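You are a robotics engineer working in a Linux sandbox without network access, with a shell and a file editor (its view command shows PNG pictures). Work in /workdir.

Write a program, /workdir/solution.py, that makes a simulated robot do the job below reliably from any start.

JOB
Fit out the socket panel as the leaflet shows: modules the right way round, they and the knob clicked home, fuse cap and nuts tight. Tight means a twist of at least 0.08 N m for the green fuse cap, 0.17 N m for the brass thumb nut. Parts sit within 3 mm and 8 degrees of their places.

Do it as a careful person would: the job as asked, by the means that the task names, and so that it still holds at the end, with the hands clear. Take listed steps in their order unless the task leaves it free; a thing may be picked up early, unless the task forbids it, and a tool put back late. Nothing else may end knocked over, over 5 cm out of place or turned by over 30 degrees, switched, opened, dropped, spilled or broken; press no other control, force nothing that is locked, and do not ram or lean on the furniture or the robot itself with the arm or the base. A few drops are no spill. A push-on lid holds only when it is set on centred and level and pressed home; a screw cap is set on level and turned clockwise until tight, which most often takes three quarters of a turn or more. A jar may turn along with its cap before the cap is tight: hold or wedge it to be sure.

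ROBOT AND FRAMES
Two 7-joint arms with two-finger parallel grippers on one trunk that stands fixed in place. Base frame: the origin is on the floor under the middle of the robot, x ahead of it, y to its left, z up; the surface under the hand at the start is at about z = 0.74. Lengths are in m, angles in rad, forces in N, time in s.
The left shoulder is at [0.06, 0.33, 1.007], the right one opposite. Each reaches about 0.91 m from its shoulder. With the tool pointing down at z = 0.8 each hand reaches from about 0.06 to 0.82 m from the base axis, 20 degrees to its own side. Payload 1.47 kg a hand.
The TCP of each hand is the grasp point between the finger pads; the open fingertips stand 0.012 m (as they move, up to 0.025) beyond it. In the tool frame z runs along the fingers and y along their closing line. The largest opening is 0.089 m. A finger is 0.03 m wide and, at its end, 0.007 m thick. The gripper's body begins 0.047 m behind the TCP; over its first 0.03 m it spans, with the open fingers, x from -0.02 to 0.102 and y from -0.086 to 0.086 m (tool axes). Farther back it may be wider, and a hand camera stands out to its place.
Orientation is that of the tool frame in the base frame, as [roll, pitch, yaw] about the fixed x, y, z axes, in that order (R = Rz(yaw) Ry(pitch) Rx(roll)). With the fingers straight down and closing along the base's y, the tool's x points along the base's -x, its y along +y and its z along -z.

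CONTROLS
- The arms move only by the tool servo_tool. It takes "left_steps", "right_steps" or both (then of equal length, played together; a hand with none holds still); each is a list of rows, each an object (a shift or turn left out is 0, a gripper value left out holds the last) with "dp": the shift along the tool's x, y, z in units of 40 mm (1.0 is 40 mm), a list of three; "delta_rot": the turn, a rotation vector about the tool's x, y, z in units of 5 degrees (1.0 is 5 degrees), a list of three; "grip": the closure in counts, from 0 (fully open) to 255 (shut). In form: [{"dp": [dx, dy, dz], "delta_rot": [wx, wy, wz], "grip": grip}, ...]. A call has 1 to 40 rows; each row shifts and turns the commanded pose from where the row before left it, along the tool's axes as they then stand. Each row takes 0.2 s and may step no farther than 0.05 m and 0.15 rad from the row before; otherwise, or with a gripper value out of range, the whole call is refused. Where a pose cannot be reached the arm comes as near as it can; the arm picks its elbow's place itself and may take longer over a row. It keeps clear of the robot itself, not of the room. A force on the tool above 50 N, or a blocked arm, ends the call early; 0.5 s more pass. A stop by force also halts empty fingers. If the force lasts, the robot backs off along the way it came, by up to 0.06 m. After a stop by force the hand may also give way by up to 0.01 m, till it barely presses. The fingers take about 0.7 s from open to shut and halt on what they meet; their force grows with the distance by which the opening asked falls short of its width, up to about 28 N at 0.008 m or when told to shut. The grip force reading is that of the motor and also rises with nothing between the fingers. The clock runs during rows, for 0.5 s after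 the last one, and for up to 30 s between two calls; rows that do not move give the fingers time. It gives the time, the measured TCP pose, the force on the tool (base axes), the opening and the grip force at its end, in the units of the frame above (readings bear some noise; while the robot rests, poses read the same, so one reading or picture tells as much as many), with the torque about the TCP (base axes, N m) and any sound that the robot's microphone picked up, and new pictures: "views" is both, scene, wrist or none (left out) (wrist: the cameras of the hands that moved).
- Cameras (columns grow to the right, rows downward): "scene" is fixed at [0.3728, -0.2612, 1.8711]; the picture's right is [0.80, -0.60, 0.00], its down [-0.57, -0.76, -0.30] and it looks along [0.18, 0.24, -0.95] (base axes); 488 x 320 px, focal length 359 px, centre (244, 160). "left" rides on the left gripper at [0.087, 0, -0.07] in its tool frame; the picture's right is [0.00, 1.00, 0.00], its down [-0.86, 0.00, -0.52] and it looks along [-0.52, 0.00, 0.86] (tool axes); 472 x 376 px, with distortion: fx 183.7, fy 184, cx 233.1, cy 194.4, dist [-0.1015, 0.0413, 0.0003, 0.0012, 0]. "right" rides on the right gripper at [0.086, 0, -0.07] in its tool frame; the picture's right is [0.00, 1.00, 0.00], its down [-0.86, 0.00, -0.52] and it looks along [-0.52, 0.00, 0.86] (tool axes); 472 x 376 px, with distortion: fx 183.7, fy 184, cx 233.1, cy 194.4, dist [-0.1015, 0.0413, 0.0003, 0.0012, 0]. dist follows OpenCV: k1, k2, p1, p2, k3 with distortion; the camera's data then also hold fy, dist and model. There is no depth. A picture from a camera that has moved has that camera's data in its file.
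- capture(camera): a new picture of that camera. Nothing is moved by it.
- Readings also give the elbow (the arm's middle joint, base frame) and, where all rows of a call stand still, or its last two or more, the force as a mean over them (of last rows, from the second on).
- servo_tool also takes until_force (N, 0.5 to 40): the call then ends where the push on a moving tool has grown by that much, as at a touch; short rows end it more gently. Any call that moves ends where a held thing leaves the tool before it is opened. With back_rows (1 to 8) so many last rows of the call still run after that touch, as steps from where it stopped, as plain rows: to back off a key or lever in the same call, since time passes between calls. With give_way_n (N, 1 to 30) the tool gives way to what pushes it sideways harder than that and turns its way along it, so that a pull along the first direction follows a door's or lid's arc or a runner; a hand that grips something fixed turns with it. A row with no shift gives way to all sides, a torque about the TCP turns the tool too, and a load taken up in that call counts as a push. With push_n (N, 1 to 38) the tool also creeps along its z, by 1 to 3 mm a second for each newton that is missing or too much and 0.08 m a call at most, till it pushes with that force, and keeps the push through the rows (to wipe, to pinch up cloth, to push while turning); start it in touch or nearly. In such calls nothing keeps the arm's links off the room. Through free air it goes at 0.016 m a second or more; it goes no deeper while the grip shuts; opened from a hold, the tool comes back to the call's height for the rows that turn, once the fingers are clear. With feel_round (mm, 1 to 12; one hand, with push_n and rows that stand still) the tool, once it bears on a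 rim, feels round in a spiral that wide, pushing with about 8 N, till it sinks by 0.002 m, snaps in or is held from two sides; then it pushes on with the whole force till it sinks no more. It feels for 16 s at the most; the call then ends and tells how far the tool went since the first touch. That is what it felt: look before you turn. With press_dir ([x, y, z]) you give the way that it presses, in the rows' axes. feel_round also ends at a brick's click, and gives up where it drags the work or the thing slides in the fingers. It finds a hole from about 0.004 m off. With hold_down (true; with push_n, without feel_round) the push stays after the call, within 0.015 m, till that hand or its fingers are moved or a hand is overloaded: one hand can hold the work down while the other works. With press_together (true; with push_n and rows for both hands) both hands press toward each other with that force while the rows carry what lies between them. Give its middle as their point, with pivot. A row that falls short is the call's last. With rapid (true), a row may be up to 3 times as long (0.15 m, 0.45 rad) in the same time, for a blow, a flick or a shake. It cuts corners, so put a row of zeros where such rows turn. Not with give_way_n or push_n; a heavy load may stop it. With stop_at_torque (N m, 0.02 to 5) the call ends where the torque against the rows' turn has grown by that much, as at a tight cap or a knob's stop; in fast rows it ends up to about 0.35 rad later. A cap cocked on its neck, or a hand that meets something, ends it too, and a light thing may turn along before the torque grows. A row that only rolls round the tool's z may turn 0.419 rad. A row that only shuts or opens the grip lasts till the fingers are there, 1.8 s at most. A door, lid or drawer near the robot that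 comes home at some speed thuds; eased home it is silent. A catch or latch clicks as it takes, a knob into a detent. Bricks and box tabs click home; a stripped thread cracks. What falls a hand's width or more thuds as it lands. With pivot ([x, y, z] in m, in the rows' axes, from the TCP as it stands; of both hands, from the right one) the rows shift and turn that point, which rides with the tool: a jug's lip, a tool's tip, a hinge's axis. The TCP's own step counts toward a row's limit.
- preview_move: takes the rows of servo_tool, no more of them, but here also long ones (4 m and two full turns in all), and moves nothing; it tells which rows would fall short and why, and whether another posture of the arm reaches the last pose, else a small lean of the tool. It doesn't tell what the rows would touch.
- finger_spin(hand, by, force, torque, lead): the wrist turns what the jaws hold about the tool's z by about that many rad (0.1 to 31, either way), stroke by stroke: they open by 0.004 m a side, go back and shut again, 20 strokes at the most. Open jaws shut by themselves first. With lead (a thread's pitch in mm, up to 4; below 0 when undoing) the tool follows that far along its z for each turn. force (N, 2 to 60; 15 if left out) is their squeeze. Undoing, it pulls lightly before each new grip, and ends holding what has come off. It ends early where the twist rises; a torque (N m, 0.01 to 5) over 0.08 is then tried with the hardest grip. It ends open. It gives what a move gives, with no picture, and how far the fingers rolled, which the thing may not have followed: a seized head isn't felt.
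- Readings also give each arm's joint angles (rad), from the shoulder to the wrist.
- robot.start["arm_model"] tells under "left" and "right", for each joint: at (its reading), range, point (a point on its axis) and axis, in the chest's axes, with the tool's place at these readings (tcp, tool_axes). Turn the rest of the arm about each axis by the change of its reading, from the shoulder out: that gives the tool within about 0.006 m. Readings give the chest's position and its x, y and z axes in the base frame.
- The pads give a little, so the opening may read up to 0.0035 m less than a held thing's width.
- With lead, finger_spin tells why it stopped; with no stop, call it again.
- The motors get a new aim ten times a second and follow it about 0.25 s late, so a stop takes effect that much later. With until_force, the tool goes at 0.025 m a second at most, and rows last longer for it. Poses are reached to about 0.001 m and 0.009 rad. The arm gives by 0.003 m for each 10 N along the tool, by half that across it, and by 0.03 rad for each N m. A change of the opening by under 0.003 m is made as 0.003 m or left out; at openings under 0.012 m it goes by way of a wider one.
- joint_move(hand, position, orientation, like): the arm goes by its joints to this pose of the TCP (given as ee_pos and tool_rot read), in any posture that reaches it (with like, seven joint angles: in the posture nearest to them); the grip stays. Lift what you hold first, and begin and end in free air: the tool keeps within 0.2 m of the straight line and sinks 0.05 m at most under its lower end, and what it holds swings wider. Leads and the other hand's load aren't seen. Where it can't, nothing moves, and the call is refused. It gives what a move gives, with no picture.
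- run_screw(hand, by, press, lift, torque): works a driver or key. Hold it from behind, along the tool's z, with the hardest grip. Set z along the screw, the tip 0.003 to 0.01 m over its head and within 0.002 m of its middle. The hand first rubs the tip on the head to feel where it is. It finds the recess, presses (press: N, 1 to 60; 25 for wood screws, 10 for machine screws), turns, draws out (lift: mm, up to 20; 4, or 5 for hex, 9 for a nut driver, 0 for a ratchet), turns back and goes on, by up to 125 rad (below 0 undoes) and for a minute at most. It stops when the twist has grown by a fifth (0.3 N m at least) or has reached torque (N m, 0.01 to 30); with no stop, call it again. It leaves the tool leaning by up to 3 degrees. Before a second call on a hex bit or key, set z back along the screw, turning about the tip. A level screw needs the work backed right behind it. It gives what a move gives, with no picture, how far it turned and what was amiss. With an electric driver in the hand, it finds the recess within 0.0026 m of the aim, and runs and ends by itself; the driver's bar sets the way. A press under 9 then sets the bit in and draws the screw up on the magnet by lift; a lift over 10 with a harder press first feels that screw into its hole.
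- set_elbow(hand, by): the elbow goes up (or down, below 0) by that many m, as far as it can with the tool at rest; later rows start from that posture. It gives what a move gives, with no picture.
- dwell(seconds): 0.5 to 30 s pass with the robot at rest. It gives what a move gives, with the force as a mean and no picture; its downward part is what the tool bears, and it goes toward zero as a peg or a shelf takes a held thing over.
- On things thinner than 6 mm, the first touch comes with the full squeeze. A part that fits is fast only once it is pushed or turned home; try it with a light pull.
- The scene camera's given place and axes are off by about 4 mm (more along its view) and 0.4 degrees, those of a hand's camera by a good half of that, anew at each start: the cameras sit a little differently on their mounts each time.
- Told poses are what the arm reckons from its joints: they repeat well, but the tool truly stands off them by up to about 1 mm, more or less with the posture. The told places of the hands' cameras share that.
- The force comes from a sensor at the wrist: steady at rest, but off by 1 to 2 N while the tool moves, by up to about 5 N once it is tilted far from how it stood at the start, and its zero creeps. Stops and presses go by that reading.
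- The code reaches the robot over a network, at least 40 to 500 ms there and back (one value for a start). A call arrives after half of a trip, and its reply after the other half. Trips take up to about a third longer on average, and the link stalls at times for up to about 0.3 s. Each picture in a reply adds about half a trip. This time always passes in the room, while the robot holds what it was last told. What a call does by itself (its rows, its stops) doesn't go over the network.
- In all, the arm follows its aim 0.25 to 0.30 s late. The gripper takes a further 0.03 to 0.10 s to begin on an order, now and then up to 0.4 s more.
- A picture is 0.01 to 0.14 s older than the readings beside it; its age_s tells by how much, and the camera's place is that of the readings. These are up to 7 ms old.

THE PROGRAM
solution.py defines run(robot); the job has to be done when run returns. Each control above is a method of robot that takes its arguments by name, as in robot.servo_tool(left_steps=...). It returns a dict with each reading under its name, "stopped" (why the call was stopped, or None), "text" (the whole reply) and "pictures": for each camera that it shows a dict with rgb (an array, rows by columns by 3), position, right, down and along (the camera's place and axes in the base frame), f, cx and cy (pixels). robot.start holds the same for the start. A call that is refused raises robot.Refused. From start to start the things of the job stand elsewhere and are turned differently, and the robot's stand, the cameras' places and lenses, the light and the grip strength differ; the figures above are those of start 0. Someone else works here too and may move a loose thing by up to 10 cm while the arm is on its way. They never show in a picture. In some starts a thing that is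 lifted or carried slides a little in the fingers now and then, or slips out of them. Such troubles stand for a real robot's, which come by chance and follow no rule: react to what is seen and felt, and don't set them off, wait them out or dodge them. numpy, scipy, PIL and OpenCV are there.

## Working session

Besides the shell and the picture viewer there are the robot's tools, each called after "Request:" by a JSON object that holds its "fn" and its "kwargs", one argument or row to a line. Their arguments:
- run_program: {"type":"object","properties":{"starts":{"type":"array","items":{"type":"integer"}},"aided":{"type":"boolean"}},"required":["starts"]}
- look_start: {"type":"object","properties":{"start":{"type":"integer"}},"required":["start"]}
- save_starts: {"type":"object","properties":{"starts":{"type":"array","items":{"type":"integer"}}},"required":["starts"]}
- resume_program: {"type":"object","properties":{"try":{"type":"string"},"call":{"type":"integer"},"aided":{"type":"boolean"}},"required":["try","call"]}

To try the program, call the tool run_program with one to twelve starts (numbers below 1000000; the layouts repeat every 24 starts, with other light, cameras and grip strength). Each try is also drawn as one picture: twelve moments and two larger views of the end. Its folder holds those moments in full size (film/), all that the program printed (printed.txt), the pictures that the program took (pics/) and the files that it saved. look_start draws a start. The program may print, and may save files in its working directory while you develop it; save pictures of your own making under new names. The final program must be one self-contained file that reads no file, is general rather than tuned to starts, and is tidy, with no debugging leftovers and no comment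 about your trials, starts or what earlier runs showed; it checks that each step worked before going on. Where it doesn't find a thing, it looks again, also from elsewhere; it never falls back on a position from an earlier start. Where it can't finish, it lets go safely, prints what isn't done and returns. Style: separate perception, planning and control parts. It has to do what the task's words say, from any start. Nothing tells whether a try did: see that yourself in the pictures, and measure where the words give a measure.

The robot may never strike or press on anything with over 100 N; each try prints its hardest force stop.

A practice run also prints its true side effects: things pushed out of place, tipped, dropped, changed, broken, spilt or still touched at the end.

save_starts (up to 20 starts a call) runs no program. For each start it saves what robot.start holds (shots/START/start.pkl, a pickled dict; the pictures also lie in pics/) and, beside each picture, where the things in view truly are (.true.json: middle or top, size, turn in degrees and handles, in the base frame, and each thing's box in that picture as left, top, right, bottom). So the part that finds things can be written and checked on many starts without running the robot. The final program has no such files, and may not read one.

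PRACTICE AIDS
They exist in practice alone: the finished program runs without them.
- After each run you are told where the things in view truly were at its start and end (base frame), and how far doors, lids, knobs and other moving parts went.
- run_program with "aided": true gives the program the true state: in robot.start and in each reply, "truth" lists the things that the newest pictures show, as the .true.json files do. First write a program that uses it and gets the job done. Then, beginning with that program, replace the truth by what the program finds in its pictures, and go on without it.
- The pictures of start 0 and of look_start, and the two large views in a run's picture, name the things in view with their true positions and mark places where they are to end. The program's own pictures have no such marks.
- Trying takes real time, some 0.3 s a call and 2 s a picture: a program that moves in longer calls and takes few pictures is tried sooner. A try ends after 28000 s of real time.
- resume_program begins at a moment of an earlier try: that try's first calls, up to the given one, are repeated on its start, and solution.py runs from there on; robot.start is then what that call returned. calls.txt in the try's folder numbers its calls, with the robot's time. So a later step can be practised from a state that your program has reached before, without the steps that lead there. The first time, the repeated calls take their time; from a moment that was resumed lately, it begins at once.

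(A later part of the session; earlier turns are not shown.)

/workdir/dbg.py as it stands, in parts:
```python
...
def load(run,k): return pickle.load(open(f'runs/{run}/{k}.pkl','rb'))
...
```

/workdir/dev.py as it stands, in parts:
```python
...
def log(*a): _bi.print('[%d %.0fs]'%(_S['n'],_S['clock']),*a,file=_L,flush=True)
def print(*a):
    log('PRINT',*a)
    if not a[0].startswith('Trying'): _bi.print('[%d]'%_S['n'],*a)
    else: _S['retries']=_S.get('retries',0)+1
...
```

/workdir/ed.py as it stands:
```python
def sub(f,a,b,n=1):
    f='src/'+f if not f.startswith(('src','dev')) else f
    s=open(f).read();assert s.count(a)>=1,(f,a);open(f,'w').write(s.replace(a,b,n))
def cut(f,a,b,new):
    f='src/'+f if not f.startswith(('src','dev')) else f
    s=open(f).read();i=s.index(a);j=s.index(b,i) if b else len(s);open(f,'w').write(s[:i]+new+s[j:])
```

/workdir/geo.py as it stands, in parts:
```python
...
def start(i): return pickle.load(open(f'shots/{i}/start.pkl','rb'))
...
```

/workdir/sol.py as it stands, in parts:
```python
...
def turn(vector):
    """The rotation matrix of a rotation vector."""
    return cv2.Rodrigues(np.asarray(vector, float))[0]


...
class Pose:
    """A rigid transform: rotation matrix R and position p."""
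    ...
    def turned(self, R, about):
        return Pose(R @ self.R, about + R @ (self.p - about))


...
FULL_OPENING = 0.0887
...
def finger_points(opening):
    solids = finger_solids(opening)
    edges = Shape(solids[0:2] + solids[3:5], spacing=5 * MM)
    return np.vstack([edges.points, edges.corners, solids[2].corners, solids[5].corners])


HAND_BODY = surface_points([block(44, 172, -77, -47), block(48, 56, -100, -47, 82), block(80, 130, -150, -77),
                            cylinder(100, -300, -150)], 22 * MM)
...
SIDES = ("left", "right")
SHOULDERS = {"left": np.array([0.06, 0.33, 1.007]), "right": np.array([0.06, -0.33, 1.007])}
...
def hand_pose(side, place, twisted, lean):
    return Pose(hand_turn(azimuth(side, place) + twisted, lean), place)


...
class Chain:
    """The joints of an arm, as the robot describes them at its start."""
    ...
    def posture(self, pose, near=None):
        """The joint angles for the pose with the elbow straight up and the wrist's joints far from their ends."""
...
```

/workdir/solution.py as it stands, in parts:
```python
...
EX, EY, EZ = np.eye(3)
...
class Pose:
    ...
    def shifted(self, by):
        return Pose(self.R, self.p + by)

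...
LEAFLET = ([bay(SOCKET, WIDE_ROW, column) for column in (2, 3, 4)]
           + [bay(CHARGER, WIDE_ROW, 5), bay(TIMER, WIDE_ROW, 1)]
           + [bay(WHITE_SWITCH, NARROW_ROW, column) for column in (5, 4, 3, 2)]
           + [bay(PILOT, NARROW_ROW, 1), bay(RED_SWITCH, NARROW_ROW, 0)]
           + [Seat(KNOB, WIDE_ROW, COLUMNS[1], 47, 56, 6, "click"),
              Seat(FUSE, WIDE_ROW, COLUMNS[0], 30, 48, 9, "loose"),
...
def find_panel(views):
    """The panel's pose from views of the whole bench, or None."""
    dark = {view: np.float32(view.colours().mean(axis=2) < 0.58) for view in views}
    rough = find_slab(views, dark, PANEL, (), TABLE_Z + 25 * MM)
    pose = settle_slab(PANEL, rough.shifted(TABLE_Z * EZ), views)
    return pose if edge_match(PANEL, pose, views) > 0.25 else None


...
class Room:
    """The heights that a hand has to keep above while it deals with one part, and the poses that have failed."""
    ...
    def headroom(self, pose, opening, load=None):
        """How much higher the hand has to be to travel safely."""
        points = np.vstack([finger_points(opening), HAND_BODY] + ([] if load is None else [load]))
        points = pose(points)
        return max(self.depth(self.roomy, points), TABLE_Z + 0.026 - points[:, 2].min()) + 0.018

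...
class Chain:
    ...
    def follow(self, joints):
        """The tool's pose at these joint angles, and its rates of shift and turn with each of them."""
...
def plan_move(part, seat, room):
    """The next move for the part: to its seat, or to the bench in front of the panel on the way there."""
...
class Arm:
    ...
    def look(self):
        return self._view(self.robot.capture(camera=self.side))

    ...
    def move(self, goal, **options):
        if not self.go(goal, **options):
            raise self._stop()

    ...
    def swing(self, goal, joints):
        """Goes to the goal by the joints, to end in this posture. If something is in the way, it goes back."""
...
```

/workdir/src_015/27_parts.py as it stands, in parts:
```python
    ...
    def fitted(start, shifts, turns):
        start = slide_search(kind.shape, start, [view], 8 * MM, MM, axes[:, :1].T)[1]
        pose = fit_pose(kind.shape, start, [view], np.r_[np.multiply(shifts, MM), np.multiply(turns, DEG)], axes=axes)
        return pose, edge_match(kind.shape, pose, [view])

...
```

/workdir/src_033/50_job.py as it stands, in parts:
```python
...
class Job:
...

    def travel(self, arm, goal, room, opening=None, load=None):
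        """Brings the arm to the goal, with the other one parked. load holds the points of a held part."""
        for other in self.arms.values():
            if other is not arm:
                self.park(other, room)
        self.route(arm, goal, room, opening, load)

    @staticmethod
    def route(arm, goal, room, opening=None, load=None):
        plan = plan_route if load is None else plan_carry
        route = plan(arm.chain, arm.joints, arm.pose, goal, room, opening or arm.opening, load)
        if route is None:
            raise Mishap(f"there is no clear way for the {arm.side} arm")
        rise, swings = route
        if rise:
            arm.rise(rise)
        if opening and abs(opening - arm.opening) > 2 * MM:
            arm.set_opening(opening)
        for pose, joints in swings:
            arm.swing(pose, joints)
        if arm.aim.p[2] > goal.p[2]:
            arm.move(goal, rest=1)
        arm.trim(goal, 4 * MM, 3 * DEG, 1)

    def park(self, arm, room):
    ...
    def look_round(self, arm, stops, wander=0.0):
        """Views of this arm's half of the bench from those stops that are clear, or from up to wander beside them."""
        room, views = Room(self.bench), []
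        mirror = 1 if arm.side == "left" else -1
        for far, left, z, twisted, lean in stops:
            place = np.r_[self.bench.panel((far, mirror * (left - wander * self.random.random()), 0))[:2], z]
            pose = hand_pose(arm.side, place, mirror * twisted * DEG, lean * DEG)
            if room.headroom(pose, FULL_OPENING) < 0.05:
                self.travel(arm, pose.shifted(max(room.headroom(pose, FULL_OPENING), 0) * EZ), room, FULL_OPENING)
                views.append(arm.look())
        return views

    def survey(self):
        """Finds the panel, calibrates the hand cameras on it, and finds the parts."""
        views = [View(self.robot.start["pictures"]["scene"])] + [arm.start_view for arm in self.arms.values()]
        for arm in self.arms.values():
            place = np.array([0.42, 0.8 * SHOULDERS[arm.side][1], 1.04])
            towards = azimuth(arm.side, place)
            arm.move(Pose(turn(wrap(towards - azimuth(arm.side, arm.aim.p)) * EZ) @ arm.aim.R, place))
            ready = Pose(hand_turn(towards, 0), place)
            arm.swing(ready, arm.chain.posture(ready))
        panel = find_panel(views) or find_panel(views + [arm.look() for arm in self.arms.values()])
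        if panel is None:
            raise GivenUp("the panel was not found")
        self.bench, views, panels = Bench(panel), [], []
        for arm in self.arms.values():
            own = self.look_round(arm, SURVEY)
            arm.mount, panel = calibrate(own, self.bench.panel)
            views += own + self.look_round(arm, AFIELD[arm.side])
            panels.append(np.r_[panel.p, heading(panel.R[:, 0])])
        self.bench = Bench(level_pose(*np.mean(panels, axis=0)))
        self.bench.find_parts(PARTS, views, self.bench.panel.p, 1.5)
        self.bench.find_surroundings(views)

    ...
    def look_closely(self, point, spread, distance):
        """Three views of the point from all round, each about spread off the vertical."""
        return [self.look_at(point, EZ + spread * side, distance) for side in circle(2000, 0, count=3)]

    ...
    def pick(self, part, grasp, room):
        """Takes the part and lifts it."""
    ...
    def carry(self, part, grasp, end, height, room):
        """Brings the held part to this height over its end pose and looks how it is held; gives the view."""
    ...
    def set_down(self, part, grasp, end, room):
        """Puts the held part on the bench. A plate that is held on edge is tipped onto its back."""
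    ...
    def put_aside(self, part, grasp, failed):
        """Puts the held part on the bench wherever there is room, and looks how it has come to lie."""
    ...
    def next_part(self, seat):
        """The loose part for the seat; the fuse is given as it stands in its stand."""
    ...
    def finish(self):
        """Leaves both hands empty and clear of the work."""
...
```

View /workdir/v/s90.png

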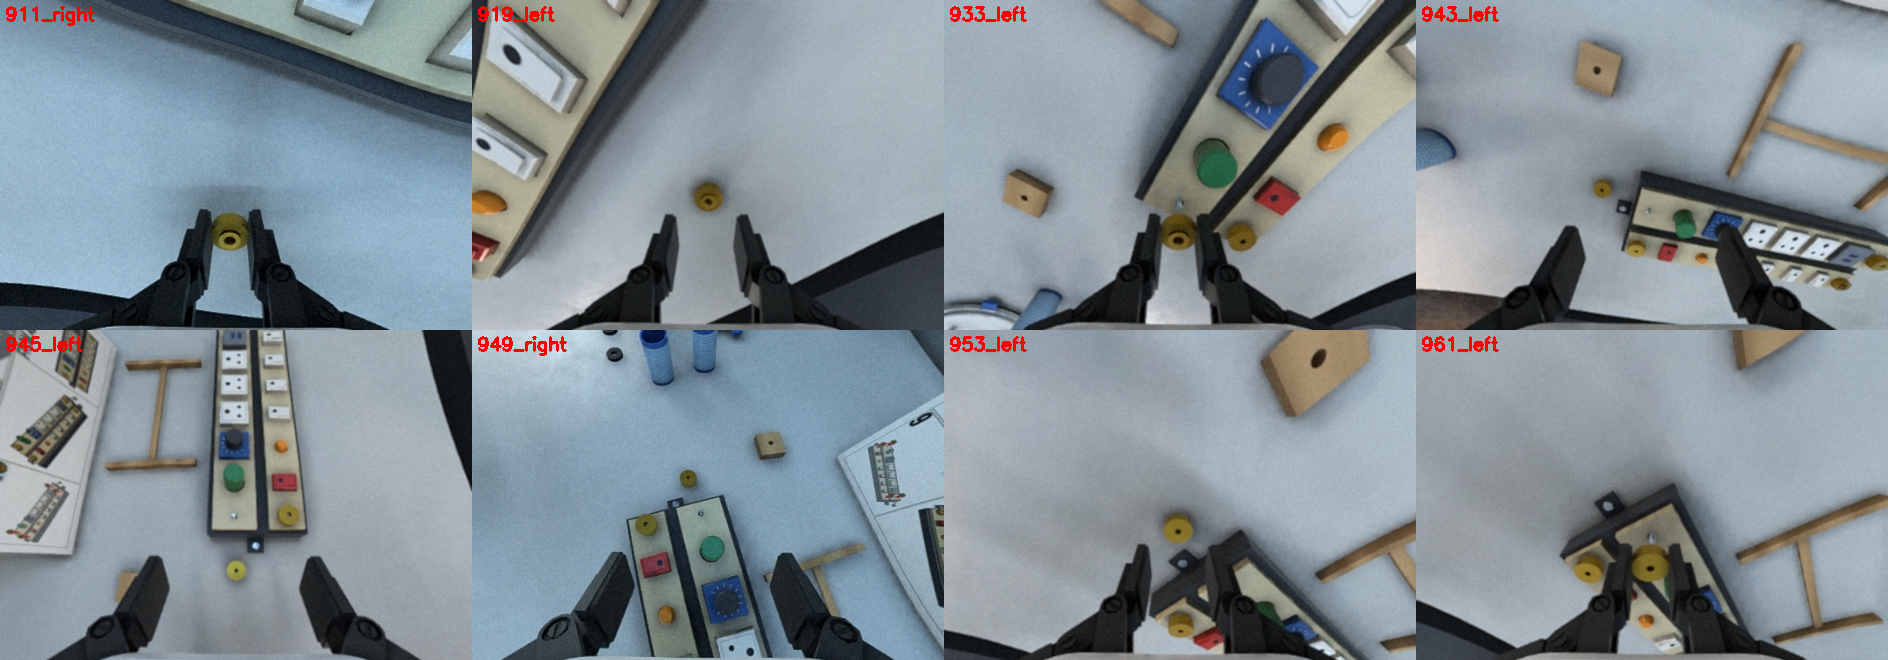

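```bash
cd /workdir
cat > t40.py <<'EOF'
import glob,pickle,numpy as np,json
from sol import *
rows=[]
for d in sorted(glob.glob('shots/*'),key=lambda d:int(d.split('/')[1])):
    s=pickle.load(open(d+'/start.pkl','rb'));n=int(d.split('/')[1])
    rows.append((s['right_elbow'][1],n,s))
rows.sort(key=lambda r:r[0])
print(len(rows))
np.set_printoptions(precision=2,suppress=True,linewidth=200)
for _,n,s in rows[:14]+rows[-4:]+[r for r in rows if r[1] in (91,19,43)]:
    print(n,n%24,'R',np.array(s['right_ee_pos']),'yaw %.0f'%np.degrees(s['right_tool_rot'][2]),'el',np.array(s['right_elbow']),np.degrees(s['right_joint angles']).round().astype(int),'L',np.array(s['left_ee_pos']),np.array(s['left_elbow']))
for side in SIDES:
    P=np.array([s[side+'_ee_pos'] for _,_,s in rows]);J=np.degrees([s[side+'_joint angles'] for _,_,s in rows])
    print(side,P.min(0),P.max(0),J.min(0).round(),J.max(0).round())
EOF
python3 t40.py
```

```text
48
16 16 R [ 0.44 -0.25  1.01] yaw -180 el [ 0.1  -0.51  1.24] [  89  -43  -59  125  -36   82 -136] L [0.48 0.23 1.  ] [0.12 0.44 1.28]
4 4 R [ 0.41 -0.22  1.08] yaw -180 el [ 0.07 -0.47  1.27] [  79  -34  -44  118  -23   88 -140] L [0.45 0.1  1.03] [0.08 0.32 1.3 ]
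50 2 R [ 0.48 -0.2   0.99] yaw -180 el [ 0.14 -0.46  1.26] [ 103  -34  -72  118  -33   76 -137] L [0.43 0.17 1.07] [0.05 0.35 1.3 ]
0 0 R [ 0.41 -0.21  1.07] yaw -180 el [ 0.07 -0.46  1.27] [  80  -33  -46  120  -23   85 -139] L [0.41 0.22 1.09] [0.01 0.38 1.3 ]
101 5 R [ 0.42 -0.2   1.07] yaw 180 el [ 0.08 -0.46  1.28] [  81  -31  -46  118  -22   85 -139] L [0.43 0.18 1.07] [0.06 0.4  1.3 ]
100 4 R [ 0.42 -0.19  1.04] yaw 180 el [ 0.08 -0.45  1.28] [  81  -29  -48  122  -22   79 -139] L [0.45 0.11 1.02] [0.08 0.32 1.3 ]
23 23 R [ 0.42 -0.19  1.01] yaw -180 el [ 0.08 -0.44  1.28] [  81  -28  -50  125  -22   75 -139] L [0.43 0.17 1.08] [0.04 0.36 1.3 ]
43 19 R [ 0.43 -0.17  1.06] yaw -180 el [ 0.09 -0.43  1.29] [  85  -25  -50  116  -19   81 -139] L [0.41 0.21 1.03] [0.02 0.38 1.3 ]
102 6 R [ 0.43 -0.17  1.04] yaw 180 el [ 0.09 -0.42  1.29] [  83  -23  -49  118  -18   78 -140] L [0.4  0.24 1.1 ] [-0.    0.39  1.29]
2 2 R [ 0.43 -0.16  1.02] yaw -180 el [ 0.09 -0.42  1.29] [  83  -23  -50  121  -18   75 -140] L [0.44 0.14 1.05] [0.08 0.37 1.3 ]
91 19 R [ 0.47 -0.16  0.99] yaw 180 el [ 0.13 -0.42  1.28] [ 101  -23  -70  119  -23   71 -139] L [0.42 0.19 1.09] [0.03 0.37 1.3 ]
10 10 R [ 0.44 -0.16  1.06] yaw 180 el [ 0.09 -0.42  1.29] [  85  -23  -50  114  -18   81 -140] L [0.38 0.26 1.1 ] [-0.02  0.4   1.29]
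115 19 R [ 0.44 -0.16  1.05] yaw -180 el [ 0.1  -0.41  1.29] [  86  -23  -51  116  -18   79 -140] L [0.49 0.26 1.01] [0.09 0.4  1.29]
24 0 R [ 0.44 -0.15  1.05] yaw 180 el [ 0.1  -0.41  1.29] [  86  -22  -51  115  -17   79 -140] L [0.37 0.14 1.08] [0.04 0.41 1.29]
12 12 R [ 0.3 -0.5  1.1] yaw -180 el [-0.01 -0.21  1.27] [-55 -36  13 126   8  90 135] L [0.55 0.34 1.02] [0.17 0.51 1.22]
106 10 R [ 0.3  -0.51  1.04] yaw -180 el [-0.01 -0.21  1.27] [-53 -38  12 138   7  80 135] L [0.45 0.22 1.09] [0.06 0.4  1.3 ]
19 19 R [ 0.29 -0.51  1.08] yaw -180 el [-0.01 -0.21  1.27] [-56 -37  12 130   8  87 134] L [0.49 0.21 0.99] [0.12 0.42 1.28]
11 11 R [ 0.29 -0.51  1.08] yaw 180 el [-0.01 -0.21  1.27] [-56 -37  12 130   7  86 134] L [0.46 0.28 1.03] [0.07 0.45 1.28]
43 19 R [ 0.43 -0.17  1.06] yaw -180 el [ 0.09 -0.43  1.29] [  85  -25  -50  116  -19   81 -139] L [0.41 0.21 1.03] [0.02 0.38 1.3 ]
91 19 R [ 0.47 -0.16  0.99] yaw 180 el [ 0.13 -0.42  1.28] [ 101  -23  -70  119  -23   71 -139] L [0.42 0.19 1.09] [0.03 0.37 1.3 ]
19 19 R [ 0.29 -0.51  1.08] yaw -180 el [-0.01 -0.21  1.27] [-56 -37  12 130   8  87 134] L [0.49 0.21 0.99] [0.12 0.42 1.28]
left [0.35 0.1  0.99] [0.55 0.34 1.1 ] [  27.  -50.  -80.  101.  -44.   71. -162.] [ 106.   -5.    3.  129.    0.   91. -135.]
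right [ 0.27 -0.54  0.99] [ 0.5  -0.07  1.1 ] [ -56.  -43.  -72.  109.  -36.   67. -154.] [103.   3.  14. 144.   8.  90. 140.]
```

```bash
cd /workdir && python3 - <<'EOF'
import cv2, numpy as np
t=[]
for n,x,y in (("911_right",230,232),("919_left",236,197),("933_left",234,232),("953_left",233,198),("961_left",234,232),("897_right",233,205)):
    im=cv2.imread(f"runs/035_start90/pics/{n}.png"); im=np.uint8(np.clip(im*(210/np.percentile(im,70)),0,255))
    c=cv2.resize(im[y-30:y+30,x-30:x+30],None,fx=5,fy=5,interpolation=cv2.INTER_CUBIC)
    cv2.putText(c,n,(5,20),0,.6,(0,0,255),2); t.append(c)
cv2.imwrite("v/s90b.png",np.hstack(t))
EOF
cat dev.py; cat exp_tip.py
```

```text
# ---------------- development hooks ----------------
DEV=dict(go_on=True)
import time as _time, pickle as _pickle, traceback as _tb, builtins as _bi
np.set_printoptions(precision=1,suppress=True,linewidth=200)
_L=open('log.txt','w');_S=dict(n=0,clock=0,truth=[],views=0,t0=_time.time(),elbow=9,job=None)
def log(*a): _bi.print('[%d %.0fs]'%(_S['n'],_S['clock']),*a,file=_L,flush=True)
def print(*a):
    log('PRINT',*a)
    if not a[0].startswith('Trying'): _bi.print('[%d]'%_S['n'],*a)
    else: _S['retries']=_S.get('retries',0)+1
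def fp(q): return '(%.1f %.1f %.1f tw%.0f ln%.0f)'%(*(q.p*1000),yaw_of(q)/DEG,np.arcsin(np.clip(q.R[2,0],-1,1))/DEG)
def dp(a,b): return 'd%s r%s'%((a.p-b.p)*1000,(turn_vector(a.R@b.R.T)/DEG).round(2).tolist())
class _Robot:
    def __init__(s,r): s._r=r;s.start=r.start;s.Refused=r.Refused
    def __getattr__(s,name):
        def call(**k):
            try: o=getattr(s._r,name)(**k)
            except s.Refused as e:
                log('REFUSED',name,e,np.degrees(k.get('like',[])).round());raise
            if name=='joint_move' and np.abs(np.array(o[k['hand']+'_joint angles'])-k['like']).max()>.15: log('POSTURE-DIFF',np.degrees(k['like']).round())
            _S['n']+=1;_S['clock']=o.get('clock',_S['clock'])
            if o.get('truth'): _S['truth']=o['truth']
            if 'right_elbow' in o and o['right_elbow'][0]>.12: _S['elbow']=min(_S['elbow'],o['right_elbow'][1])
            side=k.get('hand') or k.get('camera') or ('left' if 'left_steps' in k else 'right')
            ex=[l for l in o['text'].split('\n') if l and not l.startswith(('left_','right_','chest','clock','left joints','right joints','hardest','stops so far'))];ex=[l.split('; the commanded')[0].replace('the force on the tool changed by as much as was asked','TOUCH').replace('it sank and bears again, or is held from two sides','SANK').replace('tool went since the first touch','went') for l in ex]
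            if name!='capture':
                log('   ',name[:5],side[0],len(k.get(side+'_steps',[])),{a:b for a,b in k.items() if 'steps' not in a and a not in('hand','like','orientation','position')} or '','p',np.array(o[side+'_ee_pos'])*1000,'F',np.array(o[side+'_ft_force']),*(['Tz',o[side+'_ft_torque'][2],'G',o[side+'_grip_force']] if 'stop_at_torque' in k else []),'w%.1f'%(o[side+'_gripper_width']*1000),'q',np.round(np.degrees(o[side+'_joint angles'])).astype(int),ex or '')
            return o
        return call
def _wrap(owner,name,after=None,before=None):
    f=owner[name] if isinstance(owner,dict) else getattr(owner,name)
    def g(*a,**k):
        c=before(*a,**k) if before else None
        r=f(*a,**k)
        if after: after(r,c,*a,**k)
        return r
    if isinstance(owner,dict): owner[name]=g
    else: setattr(owner,name,g)
def _true(c):
    T=[t for t in _S['truth'] if np.linalg.norm(np.array(t['centre'])-c)<.02]
    if not T: return ''
    t=min(T,key=lambda t:np.linalg.norm(np.array(t['centre'])-c));return 'TRUE-err %s yaw %s tilt %s foot %s'%((c-t['centre'])*1000,t['yaw'],t['tilt'],t['foot_top_z'][0])
def _save(r,c,arm):
    r.id=_S['views'];_S['views']+=1;job=_S['job'];log('  view',r.id,arm.side)
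    _pickle.dump(dict(pic=dict(rgb=(r.image//128).astype(np.uint8),position=r.told.p,right=r.told.R[:,0],down=r.told.R[:,1],along=r.told.R[:,2],f=r.focal[0],fy=r.focal[1],cx=r.middle[0]+.5,cy=r.middle[1]+.5,dist=r.dist),p=r.tool.p,R=r.tool.R,w=arm.opening,mount=arm.mount,cam=arm.side,truth=_S['truth'],
        panel=job.bench and (job.bench.panel.R,job.bench.panel.p),loose=job.bench and [(p.kind.name,p.pose.R,p.pose.p) for p in job.bench.loose],done=len(job.done)),open('v%03d.pkl'%r.id,'wb'))
_wrap(Arm,'look',_save)
_wrap(Job,'__init__',lambda r,c,s,robot:_S.update(job=s))
_wrap(Job,'fill',before=lambda s,seat:log('=====',seat,'real %.0f'%(_time.time()-_S['t0'])))
_wrap(Job,'survey',lambda r,c,s:log('SURVEY',s.bench.panel.p*1000,[(a.mount[:3]*1000,a.mount[3:]/DEG) for a in s.arms.values()],len(s.bench.loose),[(p.kind.name,'%.2f'%p.match+('' if p.sure else 'u')+('' if p.upright else 'L'),int(p.centre[0]*100),int(p.centre[1]*100)) for p in s.bench.loose]))
_wrap(Job,'search',lambda r,c,s,kind,near=None:log('SEARCHED',kind.name,s.bench.fuse_in_stand if kind is FUSE else '',[('%.2f'%p.match,'P'*p.perched,p.centre*1000,_true(p.pose(kind.shape.centre))) for p in s.bench.of_kind(kind)]))
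G=globals()
_wrap(Bench,'perches',lambda r,c,s,kind,views,near:log('PERCHES',[('%.2f'%p.match,(p.centre*1000).round()) for p in r[:4]]))
_wrap(G,'examine_perched',lambda r,c,kind,place,views:log('PERCHED %.2f'%r.match,r.centre*1000,'tilt %.0f'%(angle_between(r.pose.R[:,2],EZ)/DEG),_true(r.pose(kind.shape.centre))))
_wrap(G,'plan_move',lambda m,c,part,*a:m and log('PLAN',m.grasp.side,fp(part.pose*m.grasp.hold),'w%.0f/%.0f'%(m.grasp.width*1000,m.grasp.opening*1000),'askew' if m.grasp.askew else '','->',m.end and fp(m.end*m.grasp.hold),'SEATS' if m.seats else 'relay','%.2f'%m.cost))
_wrap(G,'find_again',lambda r,c,part,view,*a:log('AGAIN',r,'%.2f/%.2f'%(edge_match(part.kind.body,part.pose,[view]),colour_match(part.kind,part.pose,[view])),dp(part.pose,c),_true(part.pose(part.kind.shape.centre))),lambda part,view,*a:part.pose)
_wrap(G,'orient',lambda r,c,part:_S['job'].bench and part in _S['job'].bench.loose and log('ORIENT',part.sure,part.pose.R[:,2],part.pose.R[:,0]))
_wrap(G,'find_held',lambda r,c,kind,e,view:log('HELD %.2f'%edge_match(kind.shape,r,[view]),'tool d',view.tool.R.T@(r(kind.body.centre)-e(kind.body.centre))*1000,'r',view.tool.R.T@turn_vector(r.R@e.R.T)/DEG,_true(r(kind.shape.centre))))
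_wrap(Bench,'locate_panel',lambda r,c,s,view,near,*a:log('PANEL',(r(near)-s.panel(near))*1000,'%.2f'%(turn_vector(r.R@s.panel.R.T)[2]/DEG)))
_wrap(Arm,'trim',lambda r,c,s,goal,*a,**k:log('TRIM',c,'->',dp(s.pose,goal)),lambda s,goal,*a,**k:dp(s.pose,goal))
_wrap(Job,'stroke',lambda r,c,s,part,grasp,seat,turned,*a:log('STROKE %.2f +%.2f'%(turned,r[0]),r[1]))
_wrap(Job,'offer',lambda r,c,s,part,grasp,*a:log('OFFERED',dp(s.arms[grasp.side].pose,r)))
import io as _io,zlib as _z,base64 as _b64
_NAMED={k:v for k,v in G.items() if isinstance(v,(Kind,Shape))};_NAMED.update({'seat%d'%i:s for i,s in enumerate(LEAFLET)});_NAMED['standbody']=FUSE_STAND.body
_IDS={id(v):k for k,v in _NAMED.items()}
class _P(_pickle.Pickler):
    def persistent_id(s,o):
        if id(o) in _IDS: return _IDS[id(o)]
        if isinstance(o,_Robot): return 'robot'
        if isinstance(o,View): return 'view'
        if isinstance(o,type) and G.get(o.__name__) is o: return 'class:'+o.__name__
class _U(_pickle.Unpickler):
    def persistent_load(s,k): return s.robot if k=='robot' else None if k=='view' else G[k[6:]] if k.startswith('class:') else _NAMED[k]
def _keep(job):
    f=_io.BytesIO();_P(f,2).dump(job);open('state%02d_%d.bin'%(len(job.done),_S['n']),'wb').write(_z.compress(f.getvalue()))
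_fill=Job.fill
def _fill2(s,seat):
    if seat in s.done: return
    try: _keep(s)
    except Exception as e: log('keep failed',repr(e))
    try: _fill(s,seat)
    except GivenUp as e:
        if not DEV.get('go_on'): raise
        print('SKIP',e);_S['skips']=_S.get('skips',0)+1
        if _S['skips']>1: raise
        try: s.recover([])
        except Exception as e: print('recover failed',e)
Job.fill=_fill2
_run=run
def _resume(blob,n):
    def init(s,robot):
        u=_U(_io.BytesIO(_z.decompress(_b64.b64decode(blob))));u.robot=robot;s.__dict__.update(u.load().__dict__);_S.update(job=s,n=n)
        for p in s.bench.loose: p.views=[]
        s.random=np.random.default_rng(0)
    Job.__init__=init;Job.survey=lambda s:None
def run(robot):
    try: _run(_Robot(robot))
    except Exception: print(_tb.format_exc()[-900:])
    _bi.print('done',len(_S['job'].done),'calls',_S['n'],'views',_S['views'],'clock',_S['clock'],'real %.0f'%(_time.time()-_S['t0']),'elbow y',_S['elbow'],'retries',_S.get('retries'))
_NM={'socket':'socket','charger':'charger','timer':'blue timer','white switch':'white switch','red switch':'red switch','pilot light':'pilot','timer knob':'knob','fuse':'cartridge','fuse cap':'fuse cap','thumb nut':'thumb','narrow plate':'narrow cover','wide plate':'wide cover'}
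_D=dict(todo=[])
def _drop(job,arm,part,grasp):
    arm.set_opening(arm.opening+.024);arm.rise(.06);arm.set_opening(0)
    log('DROPPED',part.kind.name,'at',job.bench.panel.inverse()((arm.pose*grasp.hold.inverse()).p)*1000)
    raise Mishap('dropped on purpose')
_offer=Job.offer
def _offer2(job,part,grasp,seat,end,room):
    if _D['todo'] and _D['todo'][0]=='side':
        _D['todo'].pop(0);arm=job.arms[grasp.side]
        e=plan_setting_down(part.kind,grasp,70*DEG,room,12)[0][1]
        job.travel(arm,e.shifted(.02*EZ)*grasp.hold,room,load=grasp.hold.inverse()(part.kind.skin));_drop(job,arm,part,grasp)
    return _offer(job,part,grasp,seat,end,room)
Job.offer=_offer2
_sd=Job.set_down
def _sd2(job,part,grasp,end,room):
    if _D['todo'] and _D['todo'][0]=='flip' and end.R[2,2]>.9 and lean_of(end*grasp.hold)>1:
        _D['todo'].pop(0);arm=job.arms[grasp.side]
        job.travel(arm,end.shifted(.12*EZ)*grasp.hold,room,load=grasp.hold.inverse()(part.kind.skin))
        arm.rows(arm._rolling(-np.pi*np.sign(arm.joints[6])*np.sign(arm.chain.axes[6]@arm.chain.tool.R[:,2])))
        low=arm.pose(np.vstack([HAND_BODY,finger_points(.066)]))[:,2].min();arm.rise(TABLE_Z+.012-low)
        arm.set_opening(arm.opening+.024);arm.rise(.12);arm.rows(arm._rolling(-np.pi*np.sign(arm.joints[6])*np.sign(arm.chain.axes[6]@arm.chain.tool.R[:,2])));_drop(job,arm,part,grasp)
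    return _sd(job,part,grasp,end,room)
Job.set_down=_sd2
_wrap(Job,'search',lambda r,c,s,kind,near=None:log('TRUTH',[(t['centre'],t['yaw'],t['tilt']) for t in _S['truth'] if _NM.get(kind.name,'?') in t['name']]))
_fill3=Job.fill
def _fill4(job,seat):
    k=LEAFLET.index(seat)
    if seat in job.done or k not in DEV['drops']: return
    _D.update(todo=list(DEV['drops'][k]));_S['skips']=min(_S.get('skips',0),0);_D['n0']=_S['n']
    _fill3(job,seat)
Job.fill=_fill4
```

View /workdir/v/s90b.png

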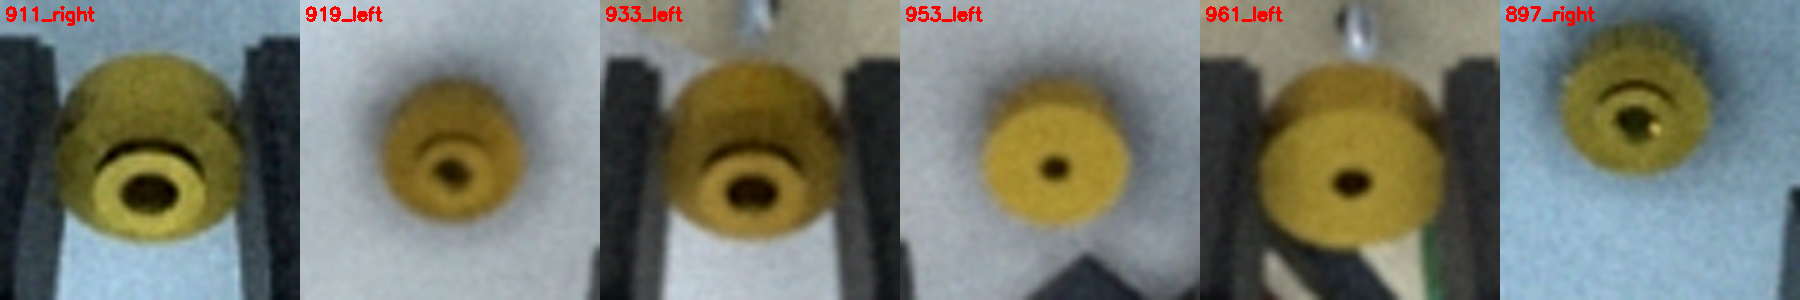

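```bash
cd /workdir && cat > t41.py <<'EOF'
import glob,pickle,numpy as np
from sol import *
PY={0:-.03,1:-.03,2:-.08,3:.12,4:-.08,5:.02,6:.02,7:.02,8:.07,9:-.03,10:.02,11:.02,12:.02,13:.02,14:.02,15:.02,16:-.08,17:.02,18:.02,19:.02,20:.07,21:.02,22:.07,23:-.08}
def links(ch,q):
    link,P=Pose(),[]
    for point,axis,angle in zip(ch.points,ch.axes,q-ch.zero):
        P.append(link(point));link=link*Pose().turned(turn(angle*axis),point)
    return np.array(P),link*ch.tool
B=np.vstack([HAND_BODY,finger_points(FULL_OPENING)]);out=[]
for d in sorted(glob.glob('shots/*'),key=lambda d:int(d.split('/')[1])):
    s=pickle.load(open(d+'/start.pkl','rb'));n=int(d.split('/')[1]);wall=PY[n%24]-.6;H={};r={}
    for side in SIDES:
        pose=Pose(Rotation.from_euler('xyz',s[side+'_tool_rot']).as_matrix(),s[side+'_ee_pos']);q0=np.array(s[side+'_joint angles']);ch=Chain(s,side,pose)
        ready=hand_pose(side,np.array([0.42,0.8*SHOULDERS[side][1],1.04]),0,0);q2=ch.posture(ready);q1=np.r_[q2[:6],q0[6]]
        L=[links(ch,q) for q in np.vstack([np.linspace(q0,q1,25),np.linspace(q1,q2,20)])]
        H[side]=[t(B) for _,t in L];r[side]=np.array([P[3:,1].min() for P,_ in L])
    hy=np.array([h[:,1].min() for h in H['right']])-wall;el=r['right']-wall
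    gap=[h[:,1].min()-H['right'][0][:,1].max() for h in H['left']]+[H['left'][-1][:,1].min()-h[:,1].max() for h in H['right']]
    out.append((n,el[0],el.min(),hy[0],hy.min(),gap[0],min(gap),min(h[:,2].min() for k in H for h in H[k])))
out=np.array(out);np.set_printoptions(precision=3,suppress=True,linewidth=150)
print('start, arm-wall(start,min), hand-wall(start,min), hands gap(start,min), lowest z');print(np.degrees(q2).round())
for c in (2,4,6,7): print(out[np.argsort(out[:,c])[:4]])
print(out[out[:,0]==91])
EOF
python3 t41.py; python3 -c "
import pickle;print(pickle.load(open('/workdir/shots/91/start.pkl','rb'))['text'][-300:])"; grep -h -i "force.*above\|too high\|exceed\|over 50\|overload" runs/03[02]*/log.txt | cut -c1-330 | head -5
```

```text
start, arm-wall(start,min), hand-wall(start,min), hands gap(start,min), lowest z
[ 10. -22.   0. 127.  -0.  75.   0.]
[[107.      0.07    0.07   -0.017  -0.017   0.524   0.351   0.993]
 [ 11.      0.07    0.07   -0.016  -0.016   0.618   0.351   1.021]
 [ 19.      0.071   0.071  -0.015  -0.015   0.542   0.351   0.982]
 [ 14.      0.074   0.074  -0.012  -0.012   0.605   0.351   0.985]]
[[107.      0.07    0.07   -0.017  -0.017   0.524   0.351   0.993]
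 [ 11.      0.07    0.07   -0.016  -0.016   0.618   0.351   1.021]
 [ 19.      0.071   0.071  -0.015  -0.015   0.542   0.351   0.982]
 [ 14.      0.074   0.074  -0.012  -0.012   0.605   0.351   0.985]]
[[105.      0.234   0.234   0.418   0.277   0.095   0.095   1.028]
 [111.      0.264   0.239   0.395   0.227   0.111   0.111   1.01 ]
 [ 21.      0.263   0.239   0.392   0.227   0.113   0.113   1.002]
 [ 25.      0.224   0.224   0.404   0.277   0.113   0.113   1.014]]
[[50.     0.217  0.215  0.39   0.327  0.198  0.198  0.981]
 [26.     0.274  0.274  0.459  0.327  0.161  0.161  0.982]
 [19.     0.071  0.071 -0.015 -0.015  0.542  0.351  0.982]
 [91.     0.165  0.16   0.334  0.227  0.181  0.181  0.982]]
[[91.     0.165  0.16   0.334  0.227  0.181  0.181  0.982]]
t_ft_torque: [0.0, 0.0, 0.0]
right_gripper_width: 0.0888
right_grip_force: 0.0
right_joint angles: [1.77, -0.4, -1.216, 2.07, -0.396, 1.243, -2.424]
right_elbow: [0.1281, -0.4159, 1.2841]
chest position: [-0.0001, 0.0001, 1.0071]
chest axes: [[1.0, 0.0004, 0.0], [-0.0004, 1.0, 0.0], [0.0, 0.0, 1.0]]
```

```bash
cd /workdir && cat > e.py <<'EOF'
from ed import sub, cut
cut("50_job.py", "            place = np.array([0.42, 0.8 * SHOULDERS", "        panel = find_panel(views) or", "            self.make_ready(arm)\n")
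sub("50_job.py", "    def travel(self, arm, goal", '''    @staticmethod
    def make_ready(arm):
        """Brings the hand over the bench's front with the elbow up, clear of the wall, and only then rolls it round."""
        ready = hand_pose(arm.side, np.array([0.42, 0.8 * SHOULDERS[arm.side][1], 1.04]), 0, 0)
        posture = arm.chain.posture(ready)
        unrolled = np.r_[posture[:6], arm.joints[6]]
        arm.swing(arm.chain.follow(unrolled)[0], unrolled)
        arm.swing(ready, posture)

    def travel(self, arm, goal''')
sub("50_job.py", '''            if room.headroom(pose, FULL_OPENING) < 0.05:
                self.travel(arm, pose.shifted(max(room.headroom(pose, FULL_OPENING), 0) * EZ), room, FULL_OPENING)
                views.append(arm.look())
''', '''            lift = max(room.headroom(pose, FULL_OPENING), 0)
            if lift < 0.05:
                try:
                    self.travel(arm, pose.shifted(lift * EZ), room, FULL_OPENING)
                except Mishap as mishap:
                    print(f"Looking from where the hand is: {mishap}.")
                views.append(arm.look())
''')
sub("dev.py", "lambda r,c,s,kind,near=None:log('SEARCHED'", "lambda r,c,s,kind,near=None,**k:log('SEARCHED'")
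EOF
python3 e.py; cat > exp_nut.py <<'EOF'
def _nuts(): return [(np.round(t['centre'],4).tolist(),t['tilt'],t['foot_top_z']) for t in _S['truth'] if 'thumb' in t['name']]
def _exp(robot):
    job=Job(robot);job.survey();seat=LEAFLET[16]
    part=job.next_part(seat)
    part.pose=part.pose.turned(turn(np.pi*EX),part.centre)
    for k in range(5):
        room=Room(job.bench,part);move=plan_move(part,seat,room)
        log('STAGE',k,'belief z',part.pose.R[:,2])
        job.pick(part,move.grasp,room);log('NUTS',_nuts())
        if move.seats:
            job.carry(part,move.grasp,move.end,.03,room);log('NUTS',_nuts())
            job.put_aside(part,move.grasp,[]);log('NUTS',_nuts());break
        job.set_down(part,move.grasp,move.end,room)
        if part.pose.R[2,2]>-.5:
            job.look_closely(part.centre,.8,.17);log('NUTS',_nuts())
    job.finish()
_run=_exp
EOF
./build.sh dev && cat exp_nut.py >> solution.py && python3 -c "import ast;ast.parse(open('solution.py').read())"; grep -h "stopped" runs/032_start53/log.txt | grep -v "TOUCH\|torque" | cut -c1-400 | head
```

```text
[170 288s]     servo l 5 {'press_dir': [-0.002, -0.0016, 1.0], 'push_n': 10, 'feel_round': 4} p [ 527.8 -122.4  808.2] F [-0.2 -0.6  1.1] w22.0 q [43 45  2 79 -1 56 45] ['the left went: [-0.0008, -0.0001, -0.0052]', 'stopped in row 5 (left hand): SANK']
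[380 619s]     servo l 13 {'press_dir': [0.002, -0.0016, 1.0], 'push_n': 38, 'give_way_n': 2} p [530.1 104.6 795.4] F [ 1.  -0.1 -0.4] w17.6 q [ 27  23  -2 117   1  39  -5] ['heard: snap', 'stopped in row 8 (left hand): the force on the tool passed its limit at 50 N (the readings are from after the stop)']
[428 691s]     servo r 5 {'press_dir': [0.004, -0.0016, 1.0], 'push_n': 10, 'feel_round': 4} p [595.8 104.3 816.8] F [-0.3  0.1  0.1] w23.5 q [37 53  3 63 -2 63 -6] ['the right went: [-0.0007, -0.0024, 0.0006]', 'stopped in row 5 (right hand): SANK']
[430 698s]     servo r 13 {'press_dir': [-0.03, 0.0006, 0.9995], 'push_n': 38, 'give_way_n': 2} p [597.5 106.9 812. ] F [-1.4 -0.2  1.8] w23.5 q [37 54  3 63 -3 62 -5] ['stopped in row 13 (right hand): the arm was blocked (hand on something outside)']
[590 970s]     servo r 5 {'press_dir': [0.002, 0.0016, 1.0], 'push_n': 10, 'feel_round': 4} p [ 528.3 -170.1  810.9] F [-0.2  0.6 -0.7] w24.4 q [ 17  17   1 124  -1  37   4] ['the right went: [-0.0006, -0.0002, -0.0004]', 'stopped in row 5 (right hand): SANK']
[636 1092s]     servo r 5 {'press_dir': [0.002, -0.0016, 1.0], 'push_n': 10, 'feel_round': 4} p [ 595.9 -169.5  810.1] F [-0.5  0.9 -0.1] w24.4 q [ 14  28   3 107  -1  44 -74] ['the right went: [-0.0002, -0.0004, -0.0007]', 'stopped in row 5 (right hand): SANK']
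[704 1240s]     servo l 5 {'press_dir': [-0.0, -0.0016, 1.0], 'push_n': 10, 'feel_round': 4} p [527.8 209.9 810.7] F [ 1.  -0.4 -0.4] w24.4 q [ 15  15   0 127  -1  37   1] ['the left went: [-0.0007, -0.0002, -0.0004]', 'stopped in row 5 (left hand): SANK']
[778 1405s]     servo l 5 {'press_dir': [0.0, -0.0036, 1.0], 'push_n': 10, 'feel_round': 4} p [595.3 211.4 810.9] F [ 0.5 -0.6 -0.5] w24.0 q [ 12  26   0 110   1  44 -50] ['the left went: [-0.0001, 0.0008, -0.0007]', 'stopped in row 5 (left hand): SANK']
```

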